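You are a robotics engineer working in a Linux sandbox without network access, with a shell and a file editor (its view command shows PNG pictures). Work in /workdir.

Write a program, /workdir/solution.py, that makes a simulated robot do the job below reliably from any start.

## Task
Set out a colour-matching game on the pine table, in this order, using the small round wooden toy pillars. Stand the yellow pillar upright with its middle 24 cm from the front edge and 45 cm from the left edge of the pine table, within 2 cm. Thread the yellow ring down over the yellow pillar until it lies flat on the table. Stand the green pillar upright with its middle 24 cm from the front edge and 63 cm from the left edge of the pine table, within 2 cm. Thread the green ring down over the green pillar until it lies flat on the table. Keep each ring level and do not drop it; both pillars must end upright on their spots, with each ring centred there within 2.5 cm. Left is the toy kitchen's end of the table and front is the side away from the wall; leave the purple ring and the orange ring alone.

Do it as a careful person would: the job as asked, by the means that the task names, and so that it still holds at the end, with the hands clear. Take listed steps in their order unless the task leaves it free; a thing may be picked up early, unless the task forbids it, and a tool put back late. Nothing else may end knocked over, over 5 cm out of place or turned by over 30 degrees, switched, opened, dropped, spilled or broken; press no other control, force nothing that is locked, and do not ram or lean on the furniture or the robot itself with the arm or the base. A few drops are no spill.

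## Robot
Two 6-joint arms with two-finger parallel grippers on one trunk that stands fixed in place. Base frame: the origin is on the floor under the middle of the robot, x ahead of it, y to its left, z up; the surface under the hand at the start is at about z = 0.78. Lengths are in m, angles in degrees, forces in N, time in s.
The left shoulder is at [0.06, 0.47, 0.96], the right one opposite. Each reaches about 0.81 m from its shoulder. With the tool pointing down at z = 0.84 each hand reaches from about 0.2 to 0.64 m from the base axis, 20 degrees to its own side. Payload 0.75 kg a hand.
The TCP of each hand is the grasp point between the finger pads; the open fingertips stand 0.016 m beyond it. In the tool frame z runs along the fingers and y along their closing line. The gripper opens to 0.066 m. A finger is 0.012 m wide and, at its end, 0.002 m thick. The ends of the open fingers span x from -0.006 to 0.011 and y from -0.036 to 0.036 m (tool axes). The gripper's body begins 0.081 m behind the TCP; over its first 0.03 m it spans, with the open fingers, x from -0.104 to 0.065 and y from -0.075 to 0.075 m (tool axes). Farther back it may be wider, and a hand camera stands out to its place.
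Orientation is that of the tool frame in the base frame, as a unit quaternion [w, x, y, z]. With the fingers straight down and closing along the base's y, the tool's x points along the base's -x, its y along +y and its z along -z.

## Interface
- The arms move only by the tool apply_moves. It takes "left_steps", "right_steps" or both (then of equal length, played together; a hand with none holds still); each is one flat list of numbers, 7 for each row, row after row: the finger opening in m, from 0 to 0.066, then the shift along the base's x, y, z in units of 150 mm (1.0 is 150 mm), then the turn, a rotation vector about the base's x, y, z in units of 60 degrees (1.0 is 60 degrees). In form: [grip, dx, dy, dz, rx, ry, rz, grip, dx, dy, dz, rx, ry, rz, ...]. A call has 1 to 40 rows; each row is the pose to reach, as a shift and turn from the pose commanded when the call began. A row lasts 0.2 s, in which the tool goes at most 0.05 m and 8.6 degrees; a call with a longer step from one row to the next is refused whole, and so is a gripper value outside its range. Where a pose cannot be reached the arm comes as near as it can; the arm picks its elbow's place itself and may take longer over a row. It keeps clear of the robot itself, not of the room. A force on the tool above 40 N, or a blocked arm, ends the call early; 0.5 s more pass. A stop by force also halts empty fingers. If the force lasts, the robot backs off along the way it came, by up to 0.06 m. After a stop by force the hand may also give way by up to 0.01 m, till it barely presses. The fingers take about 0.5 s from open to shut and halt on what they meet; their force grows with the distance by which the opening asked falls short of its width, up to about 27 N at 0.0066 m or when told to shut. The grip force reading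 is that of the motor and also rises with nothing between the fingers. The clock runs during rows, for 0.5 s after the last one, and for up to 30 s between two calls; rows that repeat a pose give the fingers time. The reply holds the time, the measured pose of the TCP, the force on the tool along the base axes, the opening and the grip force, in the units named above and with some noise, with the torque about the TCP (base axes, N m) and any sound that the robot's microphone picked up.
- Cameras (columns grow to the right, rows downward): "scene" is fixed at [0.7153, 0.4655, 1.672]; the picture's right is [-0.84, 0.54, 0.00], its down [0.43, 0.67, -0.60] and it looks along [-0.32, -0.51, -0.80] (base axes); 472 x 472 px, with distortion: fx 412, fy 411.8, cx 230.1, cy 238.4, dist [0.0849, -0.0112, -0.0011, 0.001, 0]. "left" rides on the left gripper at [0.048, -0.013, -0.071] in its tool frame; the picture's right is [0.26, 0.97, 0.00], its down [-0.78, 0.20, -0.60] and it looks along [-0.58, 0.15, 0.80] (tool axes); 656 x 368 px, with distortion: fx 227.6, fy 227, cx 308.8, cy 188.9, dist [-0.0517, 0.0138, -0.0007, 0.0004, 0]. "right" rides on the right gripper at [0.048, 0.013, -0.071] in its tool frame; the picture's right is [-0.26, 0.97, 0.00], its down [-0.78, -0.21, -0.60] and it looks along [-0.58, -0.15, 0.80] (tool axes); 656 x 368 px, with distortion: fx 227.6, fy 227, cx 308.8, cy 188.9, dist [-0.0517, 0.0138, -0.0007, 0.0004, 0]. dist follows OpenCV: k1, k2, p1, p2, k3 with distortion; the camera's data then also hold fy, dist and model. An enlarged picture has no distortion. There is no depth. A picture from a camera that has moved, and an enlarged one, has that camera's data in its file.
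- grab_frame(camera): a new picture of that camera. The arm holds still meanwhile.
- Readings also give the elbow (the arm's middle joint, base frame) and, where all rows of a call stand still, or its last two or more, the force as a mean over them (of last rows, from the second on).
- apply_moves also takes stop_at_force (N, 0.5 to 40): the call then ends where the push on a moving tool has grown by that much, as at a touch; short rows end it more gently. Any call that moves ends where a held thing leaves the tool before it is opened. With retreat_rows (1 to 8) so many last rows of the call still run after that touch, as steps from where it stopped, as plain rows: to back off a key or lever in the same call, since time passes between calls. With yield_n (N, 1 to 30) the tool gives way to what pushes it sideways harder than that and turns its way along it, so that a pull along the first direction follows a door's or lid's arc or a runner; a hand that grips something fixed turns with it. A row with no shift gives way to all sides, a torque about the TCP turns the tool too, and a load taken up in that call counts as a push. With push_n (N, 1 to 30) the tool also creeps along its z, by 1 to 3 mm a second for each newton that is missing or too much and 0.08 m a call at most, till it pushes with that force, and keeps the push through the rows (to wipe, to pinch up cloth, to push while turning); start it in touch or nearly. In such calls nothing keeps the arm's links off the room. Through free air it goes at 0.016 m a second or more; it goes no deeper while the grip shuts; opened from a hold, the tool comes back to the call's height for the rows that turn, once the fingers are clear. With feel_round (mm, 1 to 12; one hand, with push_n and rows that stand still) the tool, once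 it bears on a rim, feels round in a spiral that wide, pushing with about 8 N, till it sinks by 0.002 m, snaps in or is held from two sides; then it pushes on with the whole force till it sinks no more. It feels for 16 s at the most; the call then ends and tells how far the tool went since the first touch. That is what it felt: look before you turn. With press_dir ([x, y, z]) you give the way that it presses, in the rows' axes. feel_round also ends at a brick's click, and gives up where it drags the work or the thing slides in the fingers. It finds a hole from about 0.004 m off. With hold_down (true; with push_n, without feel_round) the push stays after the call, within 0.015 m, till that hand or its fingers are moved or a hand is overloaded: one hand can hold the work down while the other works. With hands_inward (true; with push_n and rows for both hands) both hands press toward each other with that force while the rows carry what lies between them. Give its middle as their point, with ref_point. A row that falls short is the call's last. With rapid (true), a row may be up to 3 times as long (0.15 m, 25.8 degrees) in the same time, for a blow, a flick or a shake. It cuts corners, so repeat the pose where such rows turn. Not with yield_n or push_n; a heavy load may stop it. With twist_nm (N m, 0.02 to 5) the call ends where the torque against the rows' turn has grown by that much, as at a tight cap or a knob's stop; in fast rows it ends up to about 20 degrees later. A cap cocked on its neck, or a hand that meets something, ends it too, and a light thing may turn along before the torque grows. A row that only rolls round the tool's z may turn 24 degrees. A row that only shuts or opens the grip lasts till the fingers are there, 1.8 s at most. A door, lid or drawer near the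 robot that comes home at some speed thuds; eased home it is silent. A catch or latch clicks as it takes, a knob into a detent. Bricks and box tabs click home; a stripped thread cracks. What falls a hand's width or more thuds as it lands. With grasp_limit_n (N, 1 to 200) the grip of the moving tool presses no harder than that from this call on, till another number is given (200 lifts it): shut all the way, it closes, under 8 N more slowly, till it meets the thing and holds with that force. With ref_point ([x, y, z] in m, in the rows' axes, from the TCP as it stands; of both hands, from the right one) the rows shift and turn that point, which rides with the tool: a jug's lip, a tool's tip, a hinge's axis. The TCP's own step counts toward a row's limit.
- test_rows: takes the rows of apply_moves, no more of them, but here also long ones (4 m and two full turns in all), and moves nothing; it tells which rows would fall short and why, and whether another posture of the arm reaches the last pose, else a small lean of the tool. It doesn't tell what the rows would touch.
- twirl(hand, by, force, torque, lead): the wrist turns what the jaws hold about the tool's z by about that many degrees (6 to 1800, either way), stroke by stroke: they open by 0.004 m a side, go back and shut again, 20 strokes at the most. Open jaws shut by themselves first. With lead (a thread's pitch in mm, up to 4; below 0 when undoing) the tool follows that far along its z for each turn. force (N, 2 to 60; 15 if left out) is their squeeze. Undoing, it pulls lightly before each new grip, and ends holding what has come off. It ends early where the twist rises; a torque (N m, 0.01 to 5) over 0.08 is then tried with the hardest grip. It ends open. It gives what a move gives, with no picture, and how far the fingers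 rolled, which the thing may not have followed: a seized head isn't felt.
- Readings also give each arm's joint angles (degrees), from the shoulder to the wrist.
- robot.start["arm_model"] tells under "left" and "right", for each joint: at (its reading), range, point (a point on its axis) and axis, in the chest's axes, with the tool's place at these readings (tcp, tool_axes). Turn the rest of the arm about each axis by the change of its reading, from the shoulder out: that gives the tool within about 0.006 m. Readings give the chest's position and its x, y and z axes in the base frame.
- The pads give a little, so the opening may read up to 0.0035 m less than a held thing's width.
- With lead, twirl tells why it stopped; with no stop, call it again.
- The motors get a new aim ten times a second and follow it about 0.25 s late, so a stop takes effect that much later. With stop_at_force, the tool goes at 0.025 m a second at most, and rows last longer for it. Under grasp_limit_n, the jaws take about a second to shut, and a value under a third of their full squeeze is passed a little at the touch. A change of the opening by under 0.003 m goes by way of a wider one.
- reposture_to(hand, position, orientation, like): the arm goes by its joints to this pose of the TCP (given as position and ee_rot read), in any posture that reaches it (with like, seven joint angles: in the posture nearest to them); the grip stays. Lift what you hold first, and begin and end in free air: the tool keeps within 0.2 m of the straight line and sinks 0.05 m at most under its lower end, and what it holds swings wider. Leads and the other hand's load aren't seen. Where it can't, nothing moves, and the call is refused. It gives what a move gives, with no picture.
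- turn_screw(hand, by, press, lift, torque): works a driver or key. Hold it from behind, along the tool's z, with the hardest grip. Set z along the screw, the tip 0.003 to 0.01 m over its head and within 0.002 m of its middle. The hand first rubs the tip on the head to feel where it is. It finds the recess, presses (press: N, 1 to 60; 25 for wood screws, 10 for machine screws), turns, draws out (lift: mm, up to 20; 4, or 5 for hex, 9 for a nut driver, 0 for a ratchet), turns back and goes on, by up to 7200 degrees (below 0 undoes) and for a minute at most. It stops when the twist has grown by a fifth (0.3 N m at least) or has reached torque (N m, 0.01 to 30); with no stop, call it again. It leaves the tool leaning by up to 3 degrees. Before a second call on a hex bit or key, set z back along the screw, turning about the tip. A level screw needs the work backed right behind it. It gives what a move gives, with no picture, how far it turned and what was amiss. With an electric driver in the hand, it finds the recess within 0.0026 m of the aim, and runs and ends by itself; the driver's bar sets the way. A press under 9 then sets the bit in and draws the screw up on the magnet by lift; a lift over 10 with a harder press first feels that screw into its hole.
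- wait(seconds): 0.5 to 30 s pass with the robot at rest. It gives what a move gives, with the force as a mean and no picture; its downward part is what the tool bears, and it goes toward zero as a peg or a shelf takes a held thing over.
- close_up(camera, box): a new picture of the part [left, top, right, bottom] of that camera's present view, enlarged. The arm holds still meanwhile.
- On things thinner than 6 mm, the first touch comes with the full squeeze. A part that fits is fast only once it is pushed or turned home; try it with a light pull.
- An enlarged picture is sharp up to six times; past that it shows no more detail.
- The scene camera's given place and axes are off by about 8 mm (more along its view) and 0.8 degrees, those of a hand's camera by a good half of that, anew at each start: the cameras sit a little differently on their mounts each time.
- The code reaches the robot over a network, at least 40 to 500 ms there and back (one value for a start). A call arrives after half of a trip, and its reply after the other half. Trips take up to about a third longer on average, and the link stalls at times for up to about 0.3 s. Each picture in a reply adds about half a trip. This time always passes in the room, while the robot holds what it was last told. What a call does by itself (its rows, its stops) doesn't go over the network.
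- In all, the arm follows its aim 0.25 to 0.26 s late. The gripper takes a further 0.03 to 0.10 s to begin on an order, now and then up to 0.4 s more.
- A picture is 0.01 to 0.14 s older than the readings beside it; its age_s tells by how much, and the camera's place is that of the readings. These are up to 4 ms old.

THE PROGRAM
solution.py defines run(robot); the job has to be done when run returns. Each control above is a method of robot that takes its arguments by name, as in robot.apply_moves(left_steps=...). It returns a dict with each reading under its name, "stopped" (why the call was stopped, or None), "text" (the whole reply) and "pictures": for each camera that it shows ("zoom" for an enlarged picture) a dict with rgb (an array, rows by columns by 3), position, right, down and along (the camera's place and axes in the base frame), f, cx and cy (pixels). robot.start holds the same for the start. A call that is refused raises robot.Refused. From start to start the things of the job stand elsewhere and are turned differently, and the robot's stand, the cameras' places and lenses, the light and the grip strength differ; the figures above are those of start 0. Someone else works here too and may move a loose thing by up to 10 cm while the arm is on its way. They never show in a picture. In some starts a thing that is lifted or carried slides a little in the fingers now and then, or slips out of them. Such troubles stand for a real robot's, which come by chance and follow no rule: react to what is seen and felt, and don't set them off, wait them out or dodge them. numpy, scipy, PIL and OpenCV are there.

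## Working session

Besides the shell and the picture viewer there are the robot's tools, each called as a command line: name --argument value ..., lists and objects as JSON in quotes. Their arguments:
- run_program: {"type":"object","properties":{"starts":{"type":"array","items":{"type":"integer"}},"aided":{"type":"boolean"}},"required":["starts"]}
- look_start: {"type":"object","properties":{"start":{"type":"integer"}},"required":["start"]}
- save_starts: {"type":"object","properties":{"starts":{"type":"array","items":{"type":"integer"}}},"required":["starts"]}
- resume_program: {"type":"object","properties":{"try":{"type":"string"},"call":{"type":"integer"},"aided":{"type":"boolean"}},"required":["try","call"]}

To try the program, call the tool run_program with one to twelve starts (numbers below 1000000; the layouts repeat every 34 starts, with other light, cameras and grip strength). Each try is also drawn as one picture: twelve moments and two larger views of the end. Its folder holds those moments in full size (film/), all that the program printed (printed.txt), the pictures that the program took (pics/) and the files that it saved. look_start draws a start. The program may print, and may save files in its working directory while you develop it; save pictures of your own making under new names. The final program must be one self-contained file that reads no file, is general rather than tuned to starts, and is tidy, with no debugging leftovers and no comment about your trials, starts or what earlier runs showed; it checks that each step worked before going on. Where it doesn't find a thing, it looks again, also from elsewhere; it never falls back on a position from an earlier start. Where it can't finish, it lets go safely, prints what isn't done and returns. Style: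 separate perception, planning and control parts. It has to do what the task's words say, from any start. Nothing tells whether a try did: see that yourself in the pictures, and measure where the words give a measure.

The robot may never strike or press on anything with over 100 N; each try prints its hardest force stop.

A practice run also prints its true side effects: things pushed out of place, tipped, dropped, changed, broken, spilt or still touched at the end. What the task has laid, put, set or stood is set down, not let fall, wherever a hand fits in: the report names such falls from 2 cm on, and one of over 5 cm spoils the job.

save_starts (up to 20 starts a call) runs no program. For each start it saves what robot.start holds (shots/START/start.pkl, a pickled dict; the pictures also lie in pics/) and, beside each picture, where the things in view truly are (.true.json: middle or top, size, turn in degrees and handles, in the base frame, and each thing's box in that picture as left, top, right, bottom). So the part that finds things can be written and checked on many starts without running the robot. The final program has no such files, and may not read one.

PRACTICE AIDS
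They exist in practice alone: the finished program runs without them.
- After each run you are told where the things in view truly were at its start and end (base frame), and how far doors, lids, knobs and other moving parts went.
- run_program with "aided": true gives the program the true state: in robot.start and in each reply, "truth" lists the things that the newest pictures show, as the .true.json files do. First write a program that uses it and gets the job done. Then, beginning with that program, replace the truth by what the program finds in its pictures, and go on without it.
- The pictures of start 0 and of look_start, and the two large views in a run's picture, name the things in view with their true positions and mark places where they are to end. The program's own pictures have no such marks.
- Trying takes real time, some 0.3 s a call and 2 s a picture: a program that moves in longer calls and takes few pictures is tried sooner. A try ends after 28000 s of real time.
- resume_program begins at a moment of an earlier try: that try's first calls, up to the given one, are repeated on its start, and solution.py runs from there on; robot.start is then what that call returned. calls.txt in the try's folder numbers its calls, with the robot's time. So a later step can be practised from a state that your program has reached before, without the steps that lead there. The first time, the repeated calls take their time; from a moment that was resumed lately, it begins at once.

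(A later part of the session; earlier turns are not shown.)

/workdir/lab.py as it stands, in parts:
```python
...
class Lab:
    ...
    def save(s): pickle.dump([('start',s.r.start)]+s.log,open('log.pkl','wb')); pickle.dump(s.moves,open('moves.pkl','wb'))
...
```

run_program --starts '[24,34,35,36,37,40,41,42]' --aided true

```text
start 24: the program ran to its end; ended at 235 s after 170 calls; force stops 0; side effects: none; picture: runs/042_start24/film.png
truly, at the start (base frame, m): toy pillar middle [0.388, 0.043, 0.81], turned -165.0 degrees; pine table top [0.47, -0.295, 0.78], turned -90.0 degrees; stacking ring middle [0.489, 0.214, 0.793], turned -130.0 degrees; toy pillar middle [0.385, -0.011, 0.81], turned -172.0 degrees; stacking ring middle [0.293, -0.166, 0.793], turned 157.0 degrees; letter block X middle [0.469, -0.4, 0.799], turned -90.0 degrees; letter block V middle [0.539, -0.383, 0.799], turned -90.0 degrees; toy car middle [0.679, 0.41, 0.802], turned -60.0 degrees; toy van middle [0.741, 0.291, 0.802], turned -110.0 degrees; letter block W middle [0.369, -0.48, 0.799], turned -90.0 degrees
truly, at the end (base frame, m): toy pillar middle [0.476, 0.067, 0.81], turned -150.0 degrees; pine table top [0.47, -0.295, 0.78], turned -90.0 degrees; stacking ring middle [0.477, 0.066, 0.793], turned -138.0 degrees; toy pillar middle [0.48, -0.111, 0.81], turned 170.0 degrees; stacking ring middle [0.48, -0.11, 0.793], turned 159.0 degrees; letter block W middle [0.369, -0.48, 0.799], turned -90.0 degrees; letter block X middle [0.469, -0.4, 0.799], turned -90.0 degrees; letter block Y middle [0.489, -0.48, 0.799], turned -90.0 degrees; letter block V middle [0.539, -0.383, 0.799], turned -90.0 degrees; board book middle [0.409, -0.61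, 0.788], turned -84.0 degrees; board book middle [0.629, -0.35, 0.788], turned -90.0 degrees; wax crayon middle [0.6, -0.57, 0.786], turned -87.0 degrees; wax crayon middle [0.59, -0.6, 0.786], turned -92.0 degrees; wax crayon middle [0.58, -0.63, 0.786], turned -83.0 degrees; toy car middle [0.679, 0.41, 0.802], turned -60.0 degrees; wax crayon middle [0.57, -0.66, 0.786], turned -87.0 degrees
dips h+ hhh+ calls 171 time 234.6 cpu 35

start 34: the program ran to its end; ended at 233 s after 167 calls; force stops 0; side effects: none; picture: runs/042_start34/film.png
truly, at the start (base frame, m): toy pillar middle [0.379, 0.08, 0.81], turned 107.0 degrees; pine table top [0.47, -0.245, 0.78], turned -90.0 degrees; stacking ring middle [0.391, 0.235, 0.793], turned 44.0 degrees; toy pillar middle [0.396, 0.027, 0.81], turned -37.0 degrees; stacking ring middle [0.368, -0.092, 0.793], turned 44.0 degrees; toy car middle [0.679, 0.46, 0.802], turned -60.0 degrees; toy van middle [0.741, 0.341, 0.802], turned -110.0 degrees; stacking ring middle [0.739, 0.445, 0.813], turned -79.0 degrees; letter block X middle [0.486, -0.35, 0.799], turned -90.0 degrees
truly, at the end (base frame, m): toy pillar middle [0.481, 0.114, 0.81], turned 108.0 degrees; pine table top [0.47, -0.245, 0.78], turned -90.0 degrees; stacking ring middle [0.482, 0.113, 0.793], turned 32.0 degrees; toy pillar middle [0.48, -0.061, 0.81], turned -35.0 degrees; stacking ring middle [0.48, -0.06, 0.793], turned 43.0 degrees; letter block W middle [0.386, -0.43, 0.799], turned -90.0 degrees; letter block X middle [0.486, -0.35, 0.799], turned -90.0 degrees; letter block Y middle [0.506, -0.43, 0.799], turned -90.0 degrees; board book middle [0.426, -0.56, 0.788], turned -84.0 degrees; letter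 block V middle [0.555, -0.333, 0.799], turned -90.0 degrees; wax crayon middle [0.6, -0.52, 0.786], turned -87.0 degrees; wax crayon middle [0.59, -0.55, 0.786], turned -92.0 degrees; wax crayon middle [0.58, -0.58, 0.786], turned -83.0 degrees; wax crayon middle [0.57, -0.61, 0.786], turned -87.0 degrees; wax crayon middle [0.56, -0.64, 0.786], turned -87.0 degrees; board book middle [0.646, -0.3, 0.788], turned -90.0 degrees
dips hhhX(-0.3)hhh+ hh+ calls 168 time 233.4 cpu 28

start 35: the program ran to its end; ended at 215 s after 100 calls; force stops 0; side effects: none; picture: runs/042_start35/film.png
truly, at the start (base frame, m): toy pillar middle [0.278, 0.057, 0.81], turned 170.0 degrees; pine table top [0.47, -0.245, 0.78], turned -90.0 degrees; stacking ring middle [0.305, 0.22, 0.793], turned -160.0 degrees; toy pillar middle [0.266, 0.007, 0.81], turned 92.0 degrees; stacking ring middle [0.381, -0.191, 0.793], turned -79.0 degrees; letter block X middle [0.373, -0.35, 0.799], turned -90.0 degrees; letter block V middle [0.442, -0.333, 0.799], turned -90.0 degrees; board book middle [0.533, -0.3, 0.788], turned -90.0 degrees; letter block Y middle [0.393, -0.43, 0.799], turned -90.0 degrees; letter block W middle [0.273, -0.43, 0.799], turned -90.0 degrees
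truly, at the end (base frame, m): toy pillar middle [0.278, 0.057, 0.81], turned 170.0 degrees; pine table top [0.47, -0.245, 0.78], turned -90.0 degrees; stacking ring middle [0.305, 0.22, 0.793], turned -160.0 degrees; toy pillar middle [0.266, 0.007, 0.81], turned 92.0 degrees; stacking ring middle [0.381, -0.191, 0.793], turned -79.0 degrees; letter block W middle [0.273, -0.43, 0.799], turned -90.0 degrees; letter block X middle [0.373, -0.35, 0.799], turned -90.0 degrees; letter block Y middle [0.393, -0.43, 0.799], turned -90.0 degrees; letter block V middle [0.442, -0.333, 0.799], turned -90.0 degrees; board book middle [0.313, -0.56, 0.788], turned -84.0 degrees; board book middle [0.533, -0.3, 0.788], turned -90.0 degrees; wax crayon middle [0.6, -0.52, 0.786], turned -87.0 degrees; wax crayon middle [0.59, -0.55, 0.786], turned -92.0 degrees; wax crayon middle [0.58, -0.58, 0.786], turned -83.0 degrees; wax crayon middle [0.57, -0.61, 0.786], turned -87.0 degrees; wax crayon middle [0.56, -0.64, 0.786], turned -87.0 degrees
Setback: the yellow pillar is not found.
Setback: the yellow pillar is not found.
Setback: the yellow pillar is not found.
Setback: the yellow pillar is not found.
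Not done: the yellow pillar is not seen upright on its spot.
Not done: the yellow ring is not seen lying round its pillar.
Not done: the green pillar is not seen upright on its spot.
Not done: the green ring is not seen lying round its pillar.
dips calls 101 time 214.9 cpu 72

start 36: the program ran to its end; ended at 314 s after 204 calls; force stops 0; side effects: none; picture: runs/042_start36/film.png
truly, at the start (base frame, m): toy pillar middle [0.366, 0.15, 0.81], turned 67.0 degrees; pine table top [0.47, -0.195, 0.78], turned -90.0 degrees; stacking ring middle [0.426, 0.363, 0.793], turned -119.0 degrees; toy pillar middle [0.373, 0.053, 0.81], turned -119.0 degrees; stacking ring middle [0.472, -0.12, 0.793], turned 10.0 degrees; toy car middle [0.68, 0.51, 0.802], turned -60.0 degrees; letter block X middle [0.485, -0.3, 0.799], turned -90.0 degrees; toy van middle [0.741, 0.391, 0.802], turned -110.0 degrees; letter block W middle [0.385, -0.38, 0.799], turned -90.0 degrees; stacking ring middle [0.739, 0.495, 0.813], turned -79.0 degrees; letter block V middle [0.555, -0.283, 0.799], turned -90.0 degrees
truly, at the end (base frame, m): toy pillar middle [0.477, 0.164, 0.81], turned 114.0 degrees; pine table top [0.47, -0.195, 0.78], turned -90.0 degrees; stacking ring middle [0.478, 0.164, 0.793], turned -119.0 degrees; toy pillar middle [0.479, -0.008, 0.81], turned -133.0 degrees; stacking ring middle [0.48, -0.009, 0.793], turned 13.0 degrees; letter block W middle [0.385, -0.38, 0.799], turned -90.0 degrees; board book middle [0.425, -0.51, 0.788], turned -84.0 degrees; letter block Y middle [0.505, -0.38, 0.799], turned -90.0 degrees; letter block X middle [0.485, -0.3, 0.799], turned -90.0 degrees; letter block V middle [0.555, -0.283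, 0.799], turned -90.0 degrees; wax crayon middle [0.59, -0.5, 0.786], turned -92.0 degrees; wax crayon middle [0.6, -0.47, 0.786], turned -87.0 degrees; wax crayon middle [0.58, -0.53, 0.786], turned -83.0 degrees; wax crayon middle [0.57, -0.56, 0.786], turned -87.0 degrees; wax crayon middle [0.56, -0.59, 0.786], turned -87.0 degrees; board book middle [0.645, -0.25, 0.788], turned -90.0 degrees
Setback: the yellow ring is not where it was.
dips hhhX(-0.0)hhX(0.0)hh+ h+ calls 205 time 313.8 cpu 44

start 37: the program ran to its end; ended at 322 s after 191 calls; force stops 0; side effects: none; picture: runs/042_start37/film.png
truly, at the start (base frame, m): toy pillar middle [0.369, 0.138, 0.81], turned -95.0 degrees; pine table top [0.47, -0.245, 0.78], turned -90.0 degrees; stacking ring middle [0.346, 0.283, 0.793], turned -12.0 degrees; toy pillar middle [0.38, 0.025, 0.81], turned 3.0 degrees; stacking ring middle [0.367, -0.155, 0.793], turned -129.0 degrees; letter block X middle [0.46, -0.35, 0.799], turned -90.0 degrees; letter block V middle [0.53, -0.333, 0.799], turned -90.0 degrees; letter block W middle [0.36, -0.43, 0.799], turned -90.0 degrees; board book middle [0.62, -0.3, 0.788], turned -90.0 degrees; letter block Y middle [0.48, -0.43, 0.799], turned -90.0 degrees; toy car middle [0.679, 0.46, 0.802], turned -60.0 degrees; toy van middle [0.741, 0.341, 0.802], turned -110.0 degrees
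truly, at the end (base frame, m): toy pillar middle [0.478, 0.114, 0.81], turned -109.0 degrees; pine table top [0.47, -0.245, 0.78], turned -90.0 degrees; stacking ring middle [0.477, 0.113, 0.793], turned -44.0 degrees; toy pillar middle [0.481, -0.059, 0.81], turned -10.0 degrees; stacking ring middle [0.48, -0.059, 0.793], turned -156.0 degrees; letter block W middle [0.36, -0.43, 0.799], turned -90.0 degrees; letter block X middle [0.46, -0.35, 0.799], turned -90.0 degrees; letter block Y middle [0.48, -0.43, 0.799], turned -90.0 degrees; board book middle [0.4, -0.56, 0.788], turned -84.0 degrees; letter block V middle [0.53, -0.333, 0.799], turned -90.0 degrees; wax crayon middle [0.6, -0.52, 0.786], turned -87.0 degrees; wax crayon middle [0.59, -0.55, 0.786], turned -92.0 degrees; board book middle [0.62, -0.3, 0.788], turned -90.0 degrees; wax crayon middle [0.58, -0.58, 0.786], turned -83.0 degrees; wax crayon middle [0.57, -0.61, 0.786], turned -87.0 degrees; wax crayon middle [0.56, -0.64, 0.786], turned -87.0 degrees
dips hX(0.5)hhX(-0.7)hhh+ hh+ calls 192 time 322.1 cpu 42

start 40: the program ran to its end; ended at 255 s after 158 calls; force stops 0; side effects: none; picture: runs/042_start40/film.png
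truly, at the start (base frame, m): toy pillar middle [0.255, 0.153, 0.81], turned 150.0 degrees; pine table top [0.42, -0.195, 0.78], turned -90.0 degrees; stacking ring middle [0.346, 0.335, 0.793], turned -101.0 degrees; toy pillar middle [0.25, 0.049, 0.81], turned 143.0 degrees; stacking ring middle [0.368, -0.112, 0.793], turned 6.0 degrees; letter block V middle [0.408, -0.283, 0.799], turned -90.0 degrees; board book middle [0.499, -0.25, 0.788], turned -90.0 degrees; letter block X middle [0.339, -0.3, 0.799], turned -90.0 degrees; letter block Y middle [0.359, -0.38, 0.799], turned -90.0 degrees; toy car middle [0.63, 0.51, 0.802], turned -60.0 degrees; letter block E middle [0.729, 0.003, 0.803], turned -95.0 degrees; toy van middle [0.691, 0.391, 0.802], turned -110.0 degrees; letter block I middle [0.729, -0.056, 0.803], turned -92.0 degrees; letter block A middle [0.729, 0.064, 0.803], turned -87.0 degrees; letter block W middle [0.239, -0.38, 0.799], turned -90.0 degrees; letter block M middle [0.729, -0.109, 0.803], turned -90.0 degrees
truly, at the end (base frame, m): toy pillar middle [0.427, 0.164, 0.81], turned 120.0 degrees; pine table top [0.42, -0.195, 0.78], turned -90.0 degrees; stacking ring middle [0.428, 0.163, 0.793], turned -122.0 degrees; toy pillar middle [0.428, -0.006, 0.81], turned 113.0 degrees; stacking ring middle [0.428, -0.007, 0.793], turned 4.0 degrees; letter block W middle [0.239, -0.38, 0.799], turned -90.0 degrees; letter block Y middle [0.359, -0.38, 0.799], turned -90.0 degrees; letter block X middle [0.339, -0.3, 0.799], turned -90.0 degrees; board book middle [0.279, -0.51, 0.788], turned -84.0 degrees; letter block V middle [0.408, -0.279, 0.799], turned -90.0 degrees; board book middle [0.499, -0.25, 0.788], turned -90.0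 degrees; wax crayon middle [0.55, -0.47, 0.786], turned -87.0 degrees; wax crayon middle [0.54, -0.5, 0.786], turned -92.0 degrees; wax crayon middle [0.53, -0.53, 0.786], turned -83.0 degrees; wax crayon middle [0.52, -0.56, 0.786], turned -87.0 degrees; wax crayon middle [0.51, -0.59, 0.786], turned -87.0 degrees
dips h+ hh+ calls 159 time 254.8 cpu 29

start 41: the program ran to its end; ended at 276 s after 195 calls; force stops 0; side effects: none; picture: runs/042_start41/film.png
truly, at the start (base frame, m): toy pillar middle [0.267, 0.12, 0.81], turned 143.0 degrees; pine table top [0.42, -0.245, 0.78], turned -90.0 degrees; stacking ring middle [0.276, 0.359, 0.793], turned 46.0 degrees; toy pillar middle [0.28, 0.027, 0.81], turned 157.0 degrees; stacking ring middle [0.339, -0.262, 0.793], turned 87.0 degrees; letter block X middle [0.37, -0.379, 0.799], turned -90.0 degrees; letter block V middle [0.44, -0.361, 0.799], turned -90.0 degrees; board book middle [0.53, -0.329, 0.788], turned -90.0 degrees; letter block Y middle [0.39, -0.459, 0.799], turned -90.0 degrees; letter block W middle [0.27, -0.459, 0.799], turned -90.0 degrees; letter block I middle [0.729, -0.106, 0.803], turned -92.0 degrees
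truly, at the end (base frame, m): toy pillar middle [0.426, 0.117, 0.81], turned -173.0 degrees; pine table top [0.42, -0.245, 0.78], turned -90.0 degrees; stacking ring middle [0.427, 0.116, 0.793], turned 17.0 degrees; toy pillar middle [0.432, -0.057, 0.81], turned 139.0 degrees; stacking ring middle [0.433, -0.056, 0.793], turned 79.0 degrees; letter block W middle [0.27, -0.459, 0.799], turned -90.0 degrees; letter block X middle [0.37, -0.379, 0.799], turned -90.0 degrees; letter block Y middle [0.39, -0.459, 0.799], turned -90.0 degrees; letter block V middle [0.44, -0.361, 0.799], turned -90.0 degrees; board book middle [0.31, -0.589, 0.788], turned -84.0 degrees; board book middle [0.53, -0.329, 0.788], turned -90.0 degrees; wax crayon middle [0.55, -0.52, 0.786], turned -87.0 degrees; wax crayon middle [0.54, -0.55, 0.786], turned -92.0 degrees; wax crayon middle [0.53, -0.58, 0.786], turned -83.0 degrees; wax crayon middle [0.52, -0.61, 0.786], turned -87.0 degrees; wax crayon middle [0.51, -0.64, 0.786], turned -87.0 degrees
dips hX(-0.4)hhhX(-0.6)h+ hX(0.0)h+ calls 196 time 275.9 cpu 35

start 42: the program ran to its end; ended at 248 s after 176 calls; force stops 0; side effects: none; picture: runs/042_start42/film.png
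truly, at the start (base frame, m): toy pillar middle [0.38, 0.145, 0.81], turned 56.0 degrees; pine table top [0.47, -0.195, 0.78], turned -90.0 degrees; stacking ring middle [0.513, 0.287, 0.793], turned 19.0 degrees; toy pillar middle [0.38, 0.051, 0.81], turned -8.0 degrees; stacking ring middle [0.361, -0.185, 0.793], turned 41.0 degrees; letter block X middle [0.476, -0.3, 0.799], turned -90.0 degrees; letter block V middle [0.546, -0.283, 0.799], turned -90.0 degrees; letter block W middle [0.376, -0.38, 0.799], turned -90.0 degrees; letter block Y middle [0.496, -0.38, 0.799], turned -90.0 degrees; board book middle [0.636, -0.25, 0.788], turned -90.0 degrees; toy van middle [0.741, 0.391, 0.802], turned -110.0 degrees; toy car middle [0.68, 0.51, 0.802], turned -60.0 degrees
truly, at the end (base frame, m): toy pillar middle [0.475, 0.165, 0.81], turned 86.0 degrees; pine table top [0.47, -0.195, 0.78], turned -90.0 degrees; stacking ring middle [0.475, 0.165, 0.793], turned 6.0 degrees; toy pillar middle [0.481, -0.008, 0.81], turned -21.0 degrees; stacking ring middle [0.481, -0.008, 0.793], turned 14.0 degrees; letter block W middle [0.376, -0.38, 0.799], turned -90.0 degrees; board book middle [0.416, -0.51, 0.788], turned -84.0 degrees; letter block Y middle [0.496, -0.38, 0.799], turned -90.0 degrees; letter block X middle [0.476, -0.3, 0.799], turned -90.0 degrees; letter block V middle [0.546, -0.283, 0.799], turned -90.0 degrees; wax crayon middle [0.59, -0.5, 0.786], turned -92.0 degrees; wax crayon middle [0.6, -0.47, 0.786], turned -87.0 degrees; wax crayon middle [0.58, -0.53, 0.786], turned -83.0 degrees; wax crayon middle [0.57, -0.56, 0.786], turned -87.0 degrees; wax crayon middle [0.56, -0.59, 0.786], turned -87.0 degrees; board book middle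 [0.636, -0.25, 0.788], turned -90.0 degrees
dips hh+ hhhh+ calls 177 time 248.1 cpu 36
```

```bash
cd /workdir; head -60 runs/042_start35/trace.txt; ls runs/042_start35/pics | head -30; cat src/p1_perception.py | sed -n 1,330p
```

```text
[2 t2] == survey
[3 t6] move l [ 281.8  423.4 1078.5] e [-0.3 -1.1  0.6] r 0.4 w 66.1 F [11 -3  6] | r [ 283.  -153.7 1078. ] e [ 0.7 -0.6  1.3] r 0.5 w 66.1 F [ 1  3 -6]
[4 t6] mount left True [ 51.1 -15.1 -79.6]
[5 t6] mount right True [ 44.3   9.9 -67.7]
[7 t6]    search left yellow ring
[7 t6]    see yellow ring [308.9 238.1 781.2] ax [ 3.3 -3.8] hue 0.88 sh 0.42 sup 126/196/236 sd [0.8 1.9 4. ] d wide err [  4.  18. -12.] true tilt 0
[8 t6]    see yellow ring [308.9 239.3 782. ] ax [ 0.5 -3.3] hue 0.62 sh 0.68 sup 181/202/236 sd [0.5 1.2 2.5] d [-0.   1.2  0.8] err [  4.  19. -11.] true tilt 0
[8 t6]    put yellow ring
[8 t6]    see yellow ring [309.6 212.7 790.7] ax [ 3.  -1.3] hue 0.88 sh 0.43 sup 128/198/236 sd [0.8 2.1 4. ] d [-0.3 -1.7 -2.3] err [ 5. -7. -2.] true tilt 0
[8 t6]    see yellow ring [330.3 228.  799.5] ax [-1.1 -0.4] hue 1.00 sh 0.53 sup 147/189/228 sd [0.9 4.4 4.3] d [11.1 13.9  6.5] err [25.  8.  7.] true tilt 0
[8 t6]    search left green ring
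[8 t6]    search right green ring
[8 t6]    see green ring [ 385.5 -192.9  794.1] ax [0.1 0.5] hue 1.00 sh 0.46 sup 121/172/234 sd [1.2 0.5 2.8] d wide err [ 5. -2.  1.] true tilt 0
[9 t6]    see green ring [ 386.  -192.5  794.5] ax [-0.6  0.9] hue 1.00 sh 0.62 sup 170/199/234 sd [0.8 0.3 1.9] d [0.5 0.3 0.4] err [ 5. -2.  1.] true tilt 0
[9 t6]    put green ring
[9 t6]    see green ring [ 384.1 -191.5  793.1] ax [0.1 0.4] hue 1.00 sh 0.46 sup 120/171/234 sd [1.2 0.5 2.8] d [0.1 0.  0.1] err [ 3. -0.  0.] true tilt 0
[9 t6]    search left yellow pillar
[9 t6]    search right yellow pillar
[9 t6]    search left green pillar
[9 t6]    search right green pillar
[9 t6]    see green pillar [276.7   9.7 810.5] ax [-0.8 -1. ] hue 1.00 sh 0.74 sup 113/147/149 sd [0.6 2.9 6.2] d wide err [11.  3.  1.] true tilt 0
[10 t6]    see green pillar [275.9   7.1 815.3] ax [-1.  -1.3] hue 1.00 sh 0.81 sup 129/146/149 sd [0.5 3.  6.4] d [-0.8 -2.6  4.7] err [10.  0.  5.] true tilt 0
[10 t6]    put green pillar
[10 t6]    see green pillar [278.4   7.7 810.3] ax [-2.6 -0.2] hue 0.58 sh 0.73 sup 116/132/149 sd [0.6 5.9 5.2] d [7.3 0.1 0.3] err [12.  1.  0.] true tilt 0
[10 t6]    see green pillar [265.7   7.6 811.2] ax [-0.  -0.6] hue 1.00 sh 0.74 sup 115/147/149 sd [0.5 2.9 6.2] d [0.4 0.4 1.2] err [-0.  1.  1.] true tilt 0
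[10 t6]    edge front [238.4 472.6 236.5  62.2] {'front': 1, 'left': 0} spot [476.8 119. ] 
[10 t6]    edge left [361.3 572.5 260.5 568.8] {'front': 1, 'left': 1} spot [476.9 120.5] 
[10 t6]    edge front [ 237.   110.3  231.2 -360.1] {'front': 2, 'left': 1} spot [475.5 119.4] 
[11 t17] move l [ 326.4  360.5 1076.2] e [-1.3 -0.7 -1.8] r 0.2 w 66.1 F [-10   5  -6] | r [ 318.2 -107.3 1087.9] e [ 1.2  0.7 -0.1] r 0.2 w 66.1 F [-4 -6 -2]
[13 t17]    see yellow ring [306.7 216.7 793. ] ax [ 1.3 -0.3] hue 0.75 sh 0.54 sup 149/192/236 sd [0.5 1.3 3.1] d [ 0.9 -1.1 -0. ] err [ 2. -3. -0.] true tilt 0
[13 t17]    see yellow ring [305.6 221.3 793.6] ax [0.8 0.1] hue 0.94 sh 0.62 sup 165/204/232 sd [0.4 3.4 3.7] d [-0.7  3.5  0.6] err [1. 1. 1.] true tilt 0
[13 t17]    see green ring [ 380.  -193.4  791.7] ax [-0.1  1.5] hue 1.00 sh 0.50 sup 132/168/234 sd [0.8 0.7 2.6] d [-0.1 -1.  -1.3] err [-1. -2. -1.] true tilt 0
[13 t17]    see green pillar [263.8   4.2 814.4] ax [5.  0.3] hue 1.00 sh 0.37 sup 57/72/147 sd [0.4 2.  5.8] d [-2.9 -2.3  4.4] err [-2. -3.  4.] true tilt 0
[13 t17]    put green pillar
[13 t17]    REJECTED
[13 t17]    search left yellow pillar
[13 t17]    search right yellow pillar
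[13 t17]    edge left [498.4 571.  275.2 572.8] {'front': 2, 'left': 2} spot [477.2 120.2] 
[14 t22] move l [ 381.4  296.5 1087.1] e [ 1.4  0.4 -1.1] r 0.2 w 66.1 F [-11   7  -8] | r [ 371.2 -143.8 1097.3] e [-1.2  0.5  0.4] r 0.3 w 66.1 F [13 17 10]
[16 t22]    see green ring [ 380.6 -193.3  792.7] ax [0.5 1.1] hue 1.00 sh 0.38 sup 93/109/232 sd [0.7 0.5 2.5] d [ 0.  -0.4 -0.3] err [-0. -2. -0.] true tilt 0
[16 t22]    search left yellow pillar
[16 t22]    search right yellow pillar
[17 t28] move l [ 288.3  472.7 1071.8] e [ 0.4 -1.4 -1.3] r 0.2 w 66.1 F [11 -3  5] | r [ 281.1 -279.2 1084.1] e [ 0.1  1.  -0.9] r 0.0 w 66.1 F [10  9  5]
[19 t28]    see yellow ring [307.1 218.1 790.5] ax [ 2.3 -0.4] hue 0.69 sh 0.49 sup 137/199/234 sd [0.7 2.6 3.7] d [-0.1  0.4 -2.5] err [ 2. -2. -3.] true tilt 0
[19 t28]    see yellow ring [307.8 214.8 791.5] ax [0.4 1.9] hue 0.75 sh 0.53 sup 136/165/218 sd [0.8 5.  3.8] d [-0.4 -2.8 -1.5] err [ 3. -5. -2.] true tilt 0
[19 t28]    see green ring [ 381.7 -193.4  792.1] ax [0.5 1.1] hue 1.00 sh 0.44 sup 123/170/234 sd [1.2 0.8 3. ] d [ 0.3 -0.4 -0.9] err [ 1. -2. -1.] true tilt 0
[19 t28]    see green pillar [268.4   3.8 811.6] ax [-0.6 -0.6] hue 1.00 sh 0.78 sup 124/149/149 sd [0.6 4.6 5.8] d [ 0.1 -1.9  1.6] err [ 2. -3.  2.] true tilt 0
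[19 t28]    search left yellow pillar
[19 t28]    search right yellow pillar
[19 t28]    edge front [240.1 492.8 238.2 138.8] {'front': 3, 'left': 2} spot [478.1 120.2] 
[19 t28]    edge left [369.7 572.  255.7 570.8] {'front': 3, 'left': 3} spot [477.9 120.5] 
[19 t28]    edge front [ 238.5   99.4  234.5 -485. ] {'front': 4, 'left': 3} spot [477.8 120.4] 
[20 t33] move l [ 284.9  305.  1068.2] e [0.1 1.5 0.6] r 0.2 w 66.1 F [ -9   8 -11] | r [ 278.7 -101.2 1080.9] e [-0.2 -1.4  0.4] r 0.2 w 66.1 F [-10 -17 -12]
[22 t33]    see yellow ring [307.6 215.8 794.5] ax [-0.1  1.8] hue 0.88 sh 0.51 sup 138/174/236 sd [0.6 0.8 3.2] d [-0.2 -2.1  1.5] err [ 3. -4.  1.] true tilt 0
[22 t33]    see green pillar [267.8   8.4 813.4] ax [-1.3 -0.4] hue 0.62 sh 0.72 sup 117/140/149 sd [0.5 4.5 5.3] d [0.5 2.7 3.4] err [2. 1. 3.] true tilt 0
[22 t33]    see yellow ring [306.5 219.6 795.8] ax [0.8 0.3] hue 0.94 sh 0.56 sup 162/203/232 sd [0.7 3.6 4.1] d [0.5 1.1 2.8] err [ 1. -0.  3.] true tilt 0
[22 t33]    see green ring [ 379.9 -192.6  791.8] ax [0.8 0.4] hue 1.00 sh 0.47 sup 123/172/236 sd [1.2 0.8 3. ] d [-0.4 -0.  -1.2] err [-1. -2. -1.] true tilt 0
[22 t33]    see green pillar [265.9   6.3 809.4] ax [-0.  -0.2] hue 1.00 sh 0.80 sup 121/145/147 sd [0.5 2.  6.6] d [-0.4 -0.  -0.6] err [-0. -1. -1.] true tilt 0
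[22 t33]    search left yellow pillar
[22 t33]    search right yellow pillar
000_left.json
000_left.png
000_right.json
000_right.png
000_scene.json
000_scene.png
005_zoom.json
005_zoom.png
006_zoom.json
006_zoom.png
007_left.json
007_left.png
008_right.json
008_right.png
009_zoom.json
009_zoom.png
010_zoom.json
010_zoom.png
012_zoom.json
012_zoom.png
015_left.json
015_left.png
016_right.json
016_right.png
019_left.json
019_left.png
020_right.json
020_right.png
023_left.json
023_left.png
# ---------------------------------------------------------------------------------------------
# Perception
# ---------------------------------------------------------------------------------------------

DBG = {}
NEAR = 0.015  # how far from its known place a toy is sought first
TABLE_BEVEL = 0.004  # the table's lit top ends this far inside its edge

Sighting = namedtuple("Sighting", "centre axis covariance hue sharp")


def sight_lines(points, eye):
    """Points along the way from each of the points toward the eye."""
    steps = np.r_[0.001, np.arange(0.002, 0.13, 0.003)]
    return points[:, None] + unit(eye - points)[:, None] * steps[:, None]


class Fingers(namedtuple("Fingers", "width")):
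    """Two wedge-shaped fingers, described from the middle of their tips."""

    TIP_HALF, TIP_THICK = 0.005, 0.0016
    FRONT, BACK, INNER, OUTER = 0.348, 0.193, 0.096, 0.453  # slopes of the four faces

    def hides(self, pose, points, eye, margin):
        x, y, z = np.moveaxis((sight_lines(points, eye) - pose.p) @ pose.R, -1, 0)
        y = np.abs(y) - self.width / 2
        return ((z < margin) & (x > -self.TIP_HALF + self.FRONT * z - margin)
                & (x < self.TIP_HALF - self.BACK * z + margin) & (y > -self.INNER * z - margin)
                & (y < self.TIP_THICK - self.OUTER * z + margin)).any(1)

    def edges(self):
        """Points on the edges of both fingertips, and the edges' directions there."""
        points, along = [], []
        for side in (1, -1):
            front = np.array([-self.TIP_HALF, side * self.width / 2, 0])
            back = front + [2 * self.TIP_HALF, side * self.TIP_THICK, 0]
            for start, run in ((front, np.array([2 * self.TIP_HALF, 0, 0])),
                               (front, 0.025 * np.array([-self.FRONT, side * self.INNER, -1])),
                               (back, 0.025 * np.array([self.BACK, side * self.OUTER, -1]))):
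                points.append(start + np.linspace(0.1, 0.9, 12)[:, None] * run)
                along.append(np.tile(unit(run), (12, 1)))
        return np.concatenate(points), np.concatenate(along)

    def hull(self):
        """Points on the fingers and on the underside of the hand's body."""
        points = [[x, side * (self.width / 2 + y), -h]
                  for h in np.arange(0, 0.08, 0.012) for side in (1, -1)
                  for x in (-self.TIP_HALF - self.FRONT * h, 0, self.TIP_HALF + self.BACK * h)
                  for y in (self.INNER * h, self.TIP_THICK + self.OUTER * h)]
        for xs, half, h in (((-0.02, 0.035), 0.075, 0.091), ((0.035, 0.068), 0.03, 0.084),
                            ((0.035, 0.068), 0.03, 0.12), ((-0.108, -0.03), 0.025, 0.111)):
            points += [[x, y, -h] for x in np.linspace(*xs, 4) for y in np.linspace(-half, half, 7)]
        return np.array(points)


class Toy:
    """A round wooden toy: a pillar with bevelled ends, or a chamfered ring with a countersunk hole."""

    BEVEL, CHAMFER, COUNTERSINK = 0.001, 0.008, 0.004
    HUES = {"yellow": (38.0, 72.0, 6.0), "green": (80.0, 165.0, 30.0)}  # from, to, full contrast

    def __init__(self, colour, kind, radius, height):
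        self.name = f"{colour} {kind}"
        self.colour, self.is_ring = colour, kind == "ring"
        self.radius, self.half = radius, height / 2
        circles = [(radius - self.BEVEL / 2, self.half - self.BEVEL / 2)]
        if self.is_ring:
            circles = [(radius, self.half - self.CHAMFER), (radius - self.CHAMFER, self.half),
                       (BORE + self.COUNTERSINK, self.half), (BORE, self.half - self.COUNTERSINK)]
        self.circles = [(r, side * z) for r, z in circles for side in (1, -1)]

    def resting_height(self, axis):
        return self.half if abs(axis[2]) > 0.7 else self.radius

    def hides(self, place, points, eye, margin=-1e-4):
        """Which of the points this toy, grown by the margin, hides from the eye."""
        d = sight_lines(points, eye) - place.centre
        z = d @ place.axis
        r = norm(d - z[..., None] * place.axis)
        depth = self.half - np.abs(z)
        inside = (depth > -margin) & (r < self.radius + margin)
        inside &= r < self.radius + margin + depth - (self.CHAMFER if self.is_ring else self.BEVEL)
        if self.is_ring:
            inside &= r > BORE - margin + np.maximum(0, self.COUNTERSINK - depth)
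        return inside.any(1)

    def edges(self, place, eye):
        """Points on the edges that the eye sees, and the edges' directions there."""
        centre, axis = place
        to_eye = eye - centre - axis * ((eye - centre) @ axis)
        a = unit(to_eye + 1e-9)
        b = np.cross(axis, a)
        phi = np.linspace(0, 2 * np.pi, 48 if self.is_ring else 72, endpoint=False)[:, None]
        radial, tangent = np.cos(phi) * a + np.sin(phi) * b, np.cos(phi) * b - np.sin(phi) * a
        circles, facing = self.circles, np.copysign(1, (eye - centre) @ axis)
        if not self.is_ring:  # the far end's bevel is out of sight
            circles = [circles[int(facing < 0)], (self.radius, facing * (self.BEVEL - self.half))]
        points = [centre + r * radial + z * axis for r, z in circles]
        along = [tangent] * len(points)
        if not self.is_ring and norm(to_eye) > 1.2 * self.radius:
            cos = self.radius / norm(to_eye)
            heights = np.linspace(-0.94, 0.94, 20)[:, None] * self.half
            for sin in (np.sqrt(1 - cos ** 2), -np.sqrt(1 - cos ** 2)):
                points.append(centre + self.radius * (cos * a + sin * b) + heights * axis)
                along.append(np.tile(axis, (len(heights), 1)))
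        points, along = np.concatenate(points), np.concatenate(along)
        seen = ~self.hides(place, points, eye)
        return points[seen], along[seen]

    def outline(self, centres, axis, eye):
        """For each centre, points round the toy's silhouette and their outward directions."""
        sight = unit(centres - eye)[:, None]
        across = unit(np.cross(axis, sight))
        away = np.cross(across, axis)
        phi = np.radians(np.arange(11.25, 360, 22.5))
        level = np.sign(np.cos(phi))
        if not self.is_ring:
            phi = np.r_[phi, np.radians([90] * 4 + [270] * 4)]
            level = np.r_[level, [-0.6, -0.2, 0.2, 0.6] * 2]
        radial = np.cos(phi)[:, None] * away + np.sin(phi)[:, None] * across
        rise = (-np.sign(sight @ axis) * level)[..., None] * axis
        rim = self.radius * radial + self.circles[0][1] * rise
        outward = unit(np.cross(np.cross(axis, radial), centres[:, None] + rim - eye))
        outward *= np.sign((outward * rim).sum(-1, keepdims=True))
        if self.is_ring:
            chamfer = self.CHAMFER * (rise - radial)
            rim += chamfer * ((chamfer * outward).sum(-1, keepdims=True) > 0)
        return centres[:, None] + rim, outward


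class View:
    """One picture, with the lens and the pose of the camera that took it."""

    def __init__(self, picture, pose):
        self.pose = pose
        self.rgb = cv2.GaussianBlur(picture["rgb"].astype(np.float32), (0, 0), 0.8)
        self.focal = np.array([picture["f"], picture.get("fy", picture["f"])], float)
        self.middle = np.array([picture["cx"], picture["cy"]], float)
        self.dist = np.array(picture.get("dist", np.zeros(5)), float)

    def project(self, points):
        d = (points - self.pose.p) @ self.pose.R
        x, y = (d[..., i] / np.maximum(d[..., 2], 1e-3) for i in (0, 1))
        k1, k2, p1, p2, _ = self.dist
        r2 = np.minimum(x * x + y * y, 5)
        k = 1 + k1 * r2 + k2 * r2 * r2
        return self.middle + self.focal * np.stack(
            [x * k + 2 * p1 * x * y + p2 * (r2 + 2 * x * x),
             y * k + 2 * p2 * x * y + p1 * (r2 + 2 * y * y)], -1)

    def shows(self, pixels):
        return ((pixels > 2) & (pixels < np.array(self.rgb.shape[1::-1]) - 3)).all(-1)

    def colours(self, pixels):
        count = pixels.size // 2
        block = np.resize(pixels.astype(np.float32), (count // 1000 + 1, 1000, 2))
        found = cv2.remap(self.rgb, block, None, cv2.INTER_LINEAR, borderMode=cv2.BORDER_REPLICATE)
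        return found.reshape(-1, 3)[:count].reshape(*pixels.shape[:-1], 3)

    def normals(self, points, along):
        t = unit(self.project(points + 1e-4 * along) - self.project(points))
        return np.c_[-t[:, 1], t[:, 0]]

    def pixel_size(self, point):
        return (point - self.pose.p) @ self.pose.R[:, 2] / self.focal[0]


def pose_of(picture):
    return Pose(np.array(picture["position"]),
                nearest_rotation([picture["right"], picture["down"], picture["along"]]))


def hue_of(rgb):
    r, g, b = np.moveaxis(rgb, -1, 0)
    return np.degrees(np.arctan2(np.sqrt(3) * (g - b), 2 * r - g - b))


def is_robot(rgb):
    """The robot is dark and without colour."""
    return (np.ptp(rgb, axis=-1) < 0.3 * rgb.max(-1) + 10) & (rgb.max(-1) < 120)


def woodiness(rgb):
    """High on the pine, lit or shaded, and low on the floor, the robot and most other things."""
    r, g, b = np.moveaxis(rgb, -1, 0)
    return (np.minimum(g, 2 * r - g) - b) / (rgb.max(-1) + 10)


def outline_scores(view, toy, centres, axis, covers, least):
    """For each centre, the share of the toy's outline that has its hue inside and another outside.

    covers are the (thing, place)s in the way; an outline of which less than the share least is in
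    sight scores less.
    """
    (low, high, contrast), gap = Toy.HUES[toy.colour], 0.003
    points, outward = toy.outline(centres, axis, view.pose.p)
    inward = 0 if toy.is_ring else 0.12 * (centres[:, None] - points)  # away from a pillar's corners
    pixels = [view.project(points - gap * outward + inward), view.project(points + gap * outward)]
    inner, outer = (view.colours(p) for p in pixels)
    usable = view.shows(pixels[0]) & view.shows(pixels[1]) & ~is_robot(inner) & ~is_robot(outer)
    for other, place in covers:
        usable &= ~other.hides(place, points[len(points) // 2], view.pose.p, gap)
    hue = hue_of(inner)
    step = hue - hue_of(outer)
    step = np.where(step < -25, -step, step)
    match = (hue > low) & (hue < high) & (np.ptp(inner, axis=-1) > 20)
    return (np.clip(step / contrast, 0, 1) * match * usable).mean(1) / np.maximum(usable.mean(1), least)


def least_share(span):
    """A toy that is sought far and wide must be in plain sight."""
    return 0.75 if span > NEAR else 0.25


def level_grid(span, pitch):
    ticks = np.arange(-span, span + 1e-6, pitch)
    return np.stack(np.meshgrid(ticks, ticks, [0.0]), -1).reshape(-1, 3)


def likely_centres(view, toy, guess, span, covers):
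    """The best few centres on a level grid round the guessed place."""
    grid = guess.centre + level_grid(span, 0.003)
    if span > NEAR:
        low, high, _ = Toy.HUES[toy.colour]
        probes = (UP * toy.half + np.outer([1, -1], heading(0)) * (BORE + toy.radius) / 2) * toy.is_ring
        pixels = view.project(grid + probes[:, None])
        hue = hue_of(view.colours(pixels))
        from_above = unit(view.pose.p - grid)[:, 2] > 0.6
        grid, covers = grid[from_above & ((hue > low) & (hue < high) & view.shows(pixels)).any(0)], ()
    if not len(grid):
        return []
    scores = np.concatenate([outline_scores(view, toy, part, guess.axis, covers, least_share(span))
                             for part in np.array_split(grid, len(grid) // 5000 + 1)])
    found = []
    while len(found) < 3 and scores.max() > 0.45:
        near = norm(grid - grid[scores.argmax()])
        best = (near < 0.008) & (scores > scores.max() - 0.03)
        found.append((scores.max(), Place(grid[best].mean(0), guess.axis)))
        scores[near < 0.03] = 0
    return found


def find_edges(view, pixels, normals, reach):
    """The offset along each normal to the colour edge near by, its strength, and the colours passed."""
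    offsets = np.arange(-reach - 1.5, reach + 1.51, 0.5)
    scan = pixels[:, None] + normals[:, None] * offsets[:, None]
    colours = view.colours(scan)
    slope, offsets = norm(colours[:, 4:] - colours[:, :-4]), offsets[3:-3]
    before, at, after = slope[:, :-2], slope[:, 1:-1], slope[:, 2:]
    peaks = at * (at >= before) * (at >= after)
    pick = np.arange(len(scan)), (peaks * np.exp(-0.8 * (offsets / reach) ** 2)).argmax(1)
    bend = np.minimum(before[pick] - 2 * at[pick] + after[pick], -1e-3)
    offset = offsets[pick[1]] + 0.25 * np.clip((before[pick] - after[pick]) / bend, -1, 1)
    return offset, peaks[pick] * view.shows(scan).all(1), colours


def fit_rigid(view, points, pivot, normals, targets, weights, scale, prior):
    """Robust least squares for the shift and the turn about the pivot that put points on edges.

    prior is (stiffness, offset): the step is also drawn toward cancelling that offset.
    Returns the step, its information matrix and the points' remaining errors in pixels.
    """
    stiffness, offset = prior
    step = np.zeros(6)
    for _ in range(4):
        arms = (points - pivot) @ turn(step[3:]).T
        moved = pivot + step[:3] + arms
        pixels = view.project(moved)
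        errors = ((pixels - targets) * normals).sum(1)
        slopes = np.stack([((view.project(moved + d) - pixels) * normals).sum(1)
                           for d in 1e-5 * np.eye(3)], 1) / 1e-5
        jacobian = np.c_[slopes, np.cross(arms, slopes)]
        weighted = jacobian.T * weights / (1 + (errors / scale) ** 2)
        information = weighted @ jacobian + stiffness
        step -= np.linalg.solve(information, weighted @ errors + stiffness @ (step + offset))
    return step, information, errors


def visible_edges(view, toy, place, covers):
    points, along = toy.edges(place, view.pose.p)
    for other, at in covers:
        free = ~other.hides(at, points, view.pose.p, 0.0015)
        points, along = points[free], along[free]
    return points, along


def best_shift(view, points, along, shifts, gap):
    """The shift that lays the points best on edges in the picture, whatever their colours."""
    pixels = view.project(points + shifts[:, None])
    across = max(1, gap / view.pixel_size(points.mean(0))) * view.normals(points, along)
    step = norm(view.colours(pixels + across) - view.colours(pixels - across))
    return shifts[(step / (step + 40) * view.shows(pixels)).sum(1).argmax()]


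def fit_toy(view, toy, guess, covers, least, loose):
    """Refine a toy's place on its edges. A loose toy may be far from its guessed tilt and height."""
    centre, axis = guess
    size = view.pixel_size(centre)
    tilt, rise = (0.3, 0.02) if loose else (0.06, 0.008)
    for grade in (7, 6, 5) * loose + (4, 4, 3, 2, 1.5, 1.5):
        reach = round(grade * max(1, 0.0006 / size))
        points, along = visible_edges(view, toy, Place(centre, axis), covers)
        if len(points) < 16:
            return None
        pixels, normals = view.project(points), view.normals(points, along)
        offsets, strength, colours = find_edges(view, pixels, normals, reach)
        weights = np.minimum(strength / 30, 1) ** 2 * (strength > 5) * ~is_robot(colours).any(1)
        strayed = np.r_[centre - guess.centre, np.cross(guess.axis, axis)]
        stiffness = np.diag(1 / np.array([0.05, 0.05, rise, tilt, tilt, tilt]) ** 2)
        stiffness[3:, 3:] += 1e7 * np.outer(axis, axis)  # a spin about the axis means nothing
        problem = centre, normals, pixels + normals * offsets[:, None], weights, reach / 4, (stiffness, strayed)
        step, information, errors = fit_rigid(view, points, *problem)
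        centre, axis = centre + step[:3], turn(step[3:]) @ axis
    support = ((np.abs(errors) < max(0.8, 0.0006 / size)) & (weights > 0)).sum()
    if support < max(70 if toy.is_ring else 16, 0.62 * (weights > 0).sum()):
        return None
    low, high, _ = Toy.HUES[toy.colour]
    if not low - 15 < np.median(hue_of(view.colours(view.project(0.8 * points + 0.2 * centre)))) < high - 6:
        return None
    to_place = np.eye(6)
    to_place[3:, 3:] = np.cross(np.eye(3), axis).T
    noise = max(0.3, 0.0001 / size) ** 2 * support / 6
    # Blur and facets make a toy look a little wider or slimmer, and with that nearer or farther.
    radial = unit(np.cross(axis, np.cross(points - centre, axis)))
    doubt = 0.00012 if toy.is_ring else 0.0003
    swell = 10 * (fit_rigid(view, points + 0.1 * doubt * radial, *problem)[0] - step)
    covariance = to_place @ (noise * np.linalg.inv(information) + np.outer(swell, swell)) @ to_place.T
    covariance += np.diag([0.0002] * 3 + [0.003] * 3) ** 2
    hue = outline_scores(view, toy, centre[None], axis, covers, least)[0]
    sharp = ((np.abs(errors) < max(0.6, 0.0003 / size)) & (weights > 0.1)).mean()
```

```bash
cd /workdir && sed -n 330,440p src/p1_perception.py; cat mz.py; python - <<'EOF'
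from PIL import Image
ims=[Image.open(f'runs/042_start35/pics/{n}.png') for n in ('007_left','008_right','015_left','016_right','019_left','020_right')]
M=Image.new('RGB',(656*2,368*3))
for i,im in enumerate(ims): M.paste(im,(656*(i%2),368*(i//2)))
M.save('view/m.png')
EOF
```

```text
    sharp = ((np.abs(errors) < max(0.6, 0.0003 / size)) & (weights > 0.1)).mean()
    DBG[tuple(centre)] = (support, (weights > 0).sum(), len(points))
    return Sighting(centre, axis, covariance, hue, sharp)


def find_toy(view, toy, guesses, span, covers=(), loose=False):
    """The toy as seen within the span of one of the guessed places, or None.

    Far and wide a toy is known by its hue. Near its known place sharp edges will do as well, since
    glare and shade can wash the hue out.
    """
    candidates = [c for guess in guesses for c in likely_centres(view, toy, guess, span, covers)]
    places = [place for _, place in sorted(candidates, key=lambda c: -c[0])[:4]]
    for guess in guesses if span <= NEAR else ():
        points, along = visible_edges(view, toy, guess, covers)
        if len(points) >= 16 and view.shows(view.project(points)).mean() > 0.5:
            shift = best_shift(view, points, along, level_grid(span, 0.001), 0.0007)
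            places += [guess, guess._replace(centre=guess.centre + shift)]
    fits = filter(None, [fit_toy(view, toy, place, covers, least_share(span), loose) for place in places])
    if span > NEAR:
        fits = [fit for fit in fits if fit.hue > 0.8]
    else:
        fits = [fit for fit in fits
                if (fit.hue > 0.55 or fit.sharp > 0.5) and norm(fit.centre - guesses[0].centre) < 1.5 * NEAR]
    return max(fits, key=lambda fit: fit.hue + 2 * fit.sharp, default=None)


def is_sure(sighting):
    """Whether a sighting is good enough to overrule what was known of a toy's place."""
    return sighting.hue > 0.5 and sighting.sharp > 0.45 and sighting.hue + sighting.sharp > 1.2


def find_table_edge(view, origin, outward, is_clear):
    """Two points on the table's edge that runs near the origin, or None.

    Scan lines cross the expected edge; each gives the innermost place where the pine ends,
    and the straight line that most of these places share is the edge.
    """
    along = np.cross(UP, outward)
    spots, depths = np.arange(-0.45, 0.45, 0.006), np.arange(-0.16, 0.20, 0.001)
    grid = origin + spots[:, None, None] * along + depths[:, None] * outward
    pixels = view.project(grid)
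    colours = view.colours(pixels)
    sharp, broad = (np.roll(colours, -n, 1) - np.roll(colours, n, 1) for n in (2, 6))
    step = norm(sharp - broad / 3)
    wood = cv2.blur(woodiness(colours), (7, 1))
    inner, outer = cv2.dilate(wood, np.ones((1, 80)), anchor=(79, 0)), np.roll(wood, -6, 1)
    usable = cv2.erode((view.shows(pixels) & is_clear(grid)).astype(np.uint8), np.ones((1, 19))) > 0
    ends = usable & (inner > 0.3) & (outer < np.minimum(inner - 0.12, 0.38))
    pine_beyond = np.cumsum(((wood > 0.45) & usable)[:, ::-1], 1)[:, ::-1]
    ends &= np.roll(pine_beyond, -6, 1) < 8
    ends &= (step > 14) & (step >= cv2.dilate(step, np.ones((1, 13))))
    ends[:, :22] = ends[:, -10:] = False
    lines = ends.any(1)
    s, d = spots[lines], depths[ends.argmax(1)[lines]]
    best = np.zeros(len(s), bool)
    for slope in np.arange(-0.15, 0.151, 0.01) if len(s) else ():
        together = np.abs(np.subtract.outer(d - slope * s, d - slope * s)) < 0.002
        best = max(best, together[together.sum(1).argmax()], key=np.sum)
    if best.sum() < 15:
        return None
    line, ends = np.polyfit(s[best], d[best], 1), np.percentile(s[best], [10, 90])
    return origin + ends[:, None] * along + (np.polyval(line, ends)[:, None] + TABLE_BEVEL) * outward


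def fit_camera_mount(view, width):
    """The camera's true pose in the tool's frame, from a view of the fingertips, or None."""
    points, along = Fingers(width).edges()
    points = points + TIP
    normals = view.normals(points, along)
    ticks = np.arange(-0.016, 0.0161, 0.001)
    shifts = np.stack(np.meshgrid(ticks, ticks, ticks[::3]), -1).reshape(-1, 3) @ view.pose.R.T
    shift, R = best_shift(view, points, along, shifts, 0.0007), np.eye(3)
    stiffness = np.diag([1e2] * 3 + [4e4] * 3)
    for reach in (14, 8, 4, 3):
        moved = TIP + shift + (points - TIP) @ R.T
        pixels = view.project(moved)
        offsets, strength, _ = find_edges(view, pixels, normals, reach)
        step, _, errors = fit_rigid(view, moved, TIP + shift, normals,
                                    pixels + normals * offsets[:, None], strength > 25,
                                    reach / 3, (stiffness, np.r_[shift, rotvec_of(R)]))
        shift, R = shift + step[:3], turn(step[3:]) @ R
    if ((np.abs(errors) < 1) & (strength > 25)).reshape(2, -1).sum(1).min() < 16:
        return None
    return Pose(TIP + R.T @ (view.pose.p - TIP - shift), R.T @ view.pose.R)


import sys,glob,cv2,numpy as np
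run=glob.glob(f'runs/{sys.argv[1]}*')[0]; cols=int(sys.argv[2]); w=int(sys.argv[3]); ims=[]
for n in sys.argv[4:]:
    f=glob.glob(f'{run}/pics/{int(n):03d}_*.png')[0]; im=cv2.imread(f); s=w/max(im.shape[:2]); im=cv2.resize(im,None,fx=s,fy=s,interpolation=cv2.INTER_AREA)
    c=np.zeros((w,w,3),np.uint8); c[:im.shape[0],:im.shape[1]]=im; cv2.putText(c,n,(4,16),0,.6,(255,255,255),2); ims.append(c)
while len(ims)%cols: ims.append(np.zeros_like(ims[0]))
cv2.imwrite('view/m.png',np.vstack([np.hstack(ims[i:i+cols]) for i in range(0,len(ims),cols)]))
```

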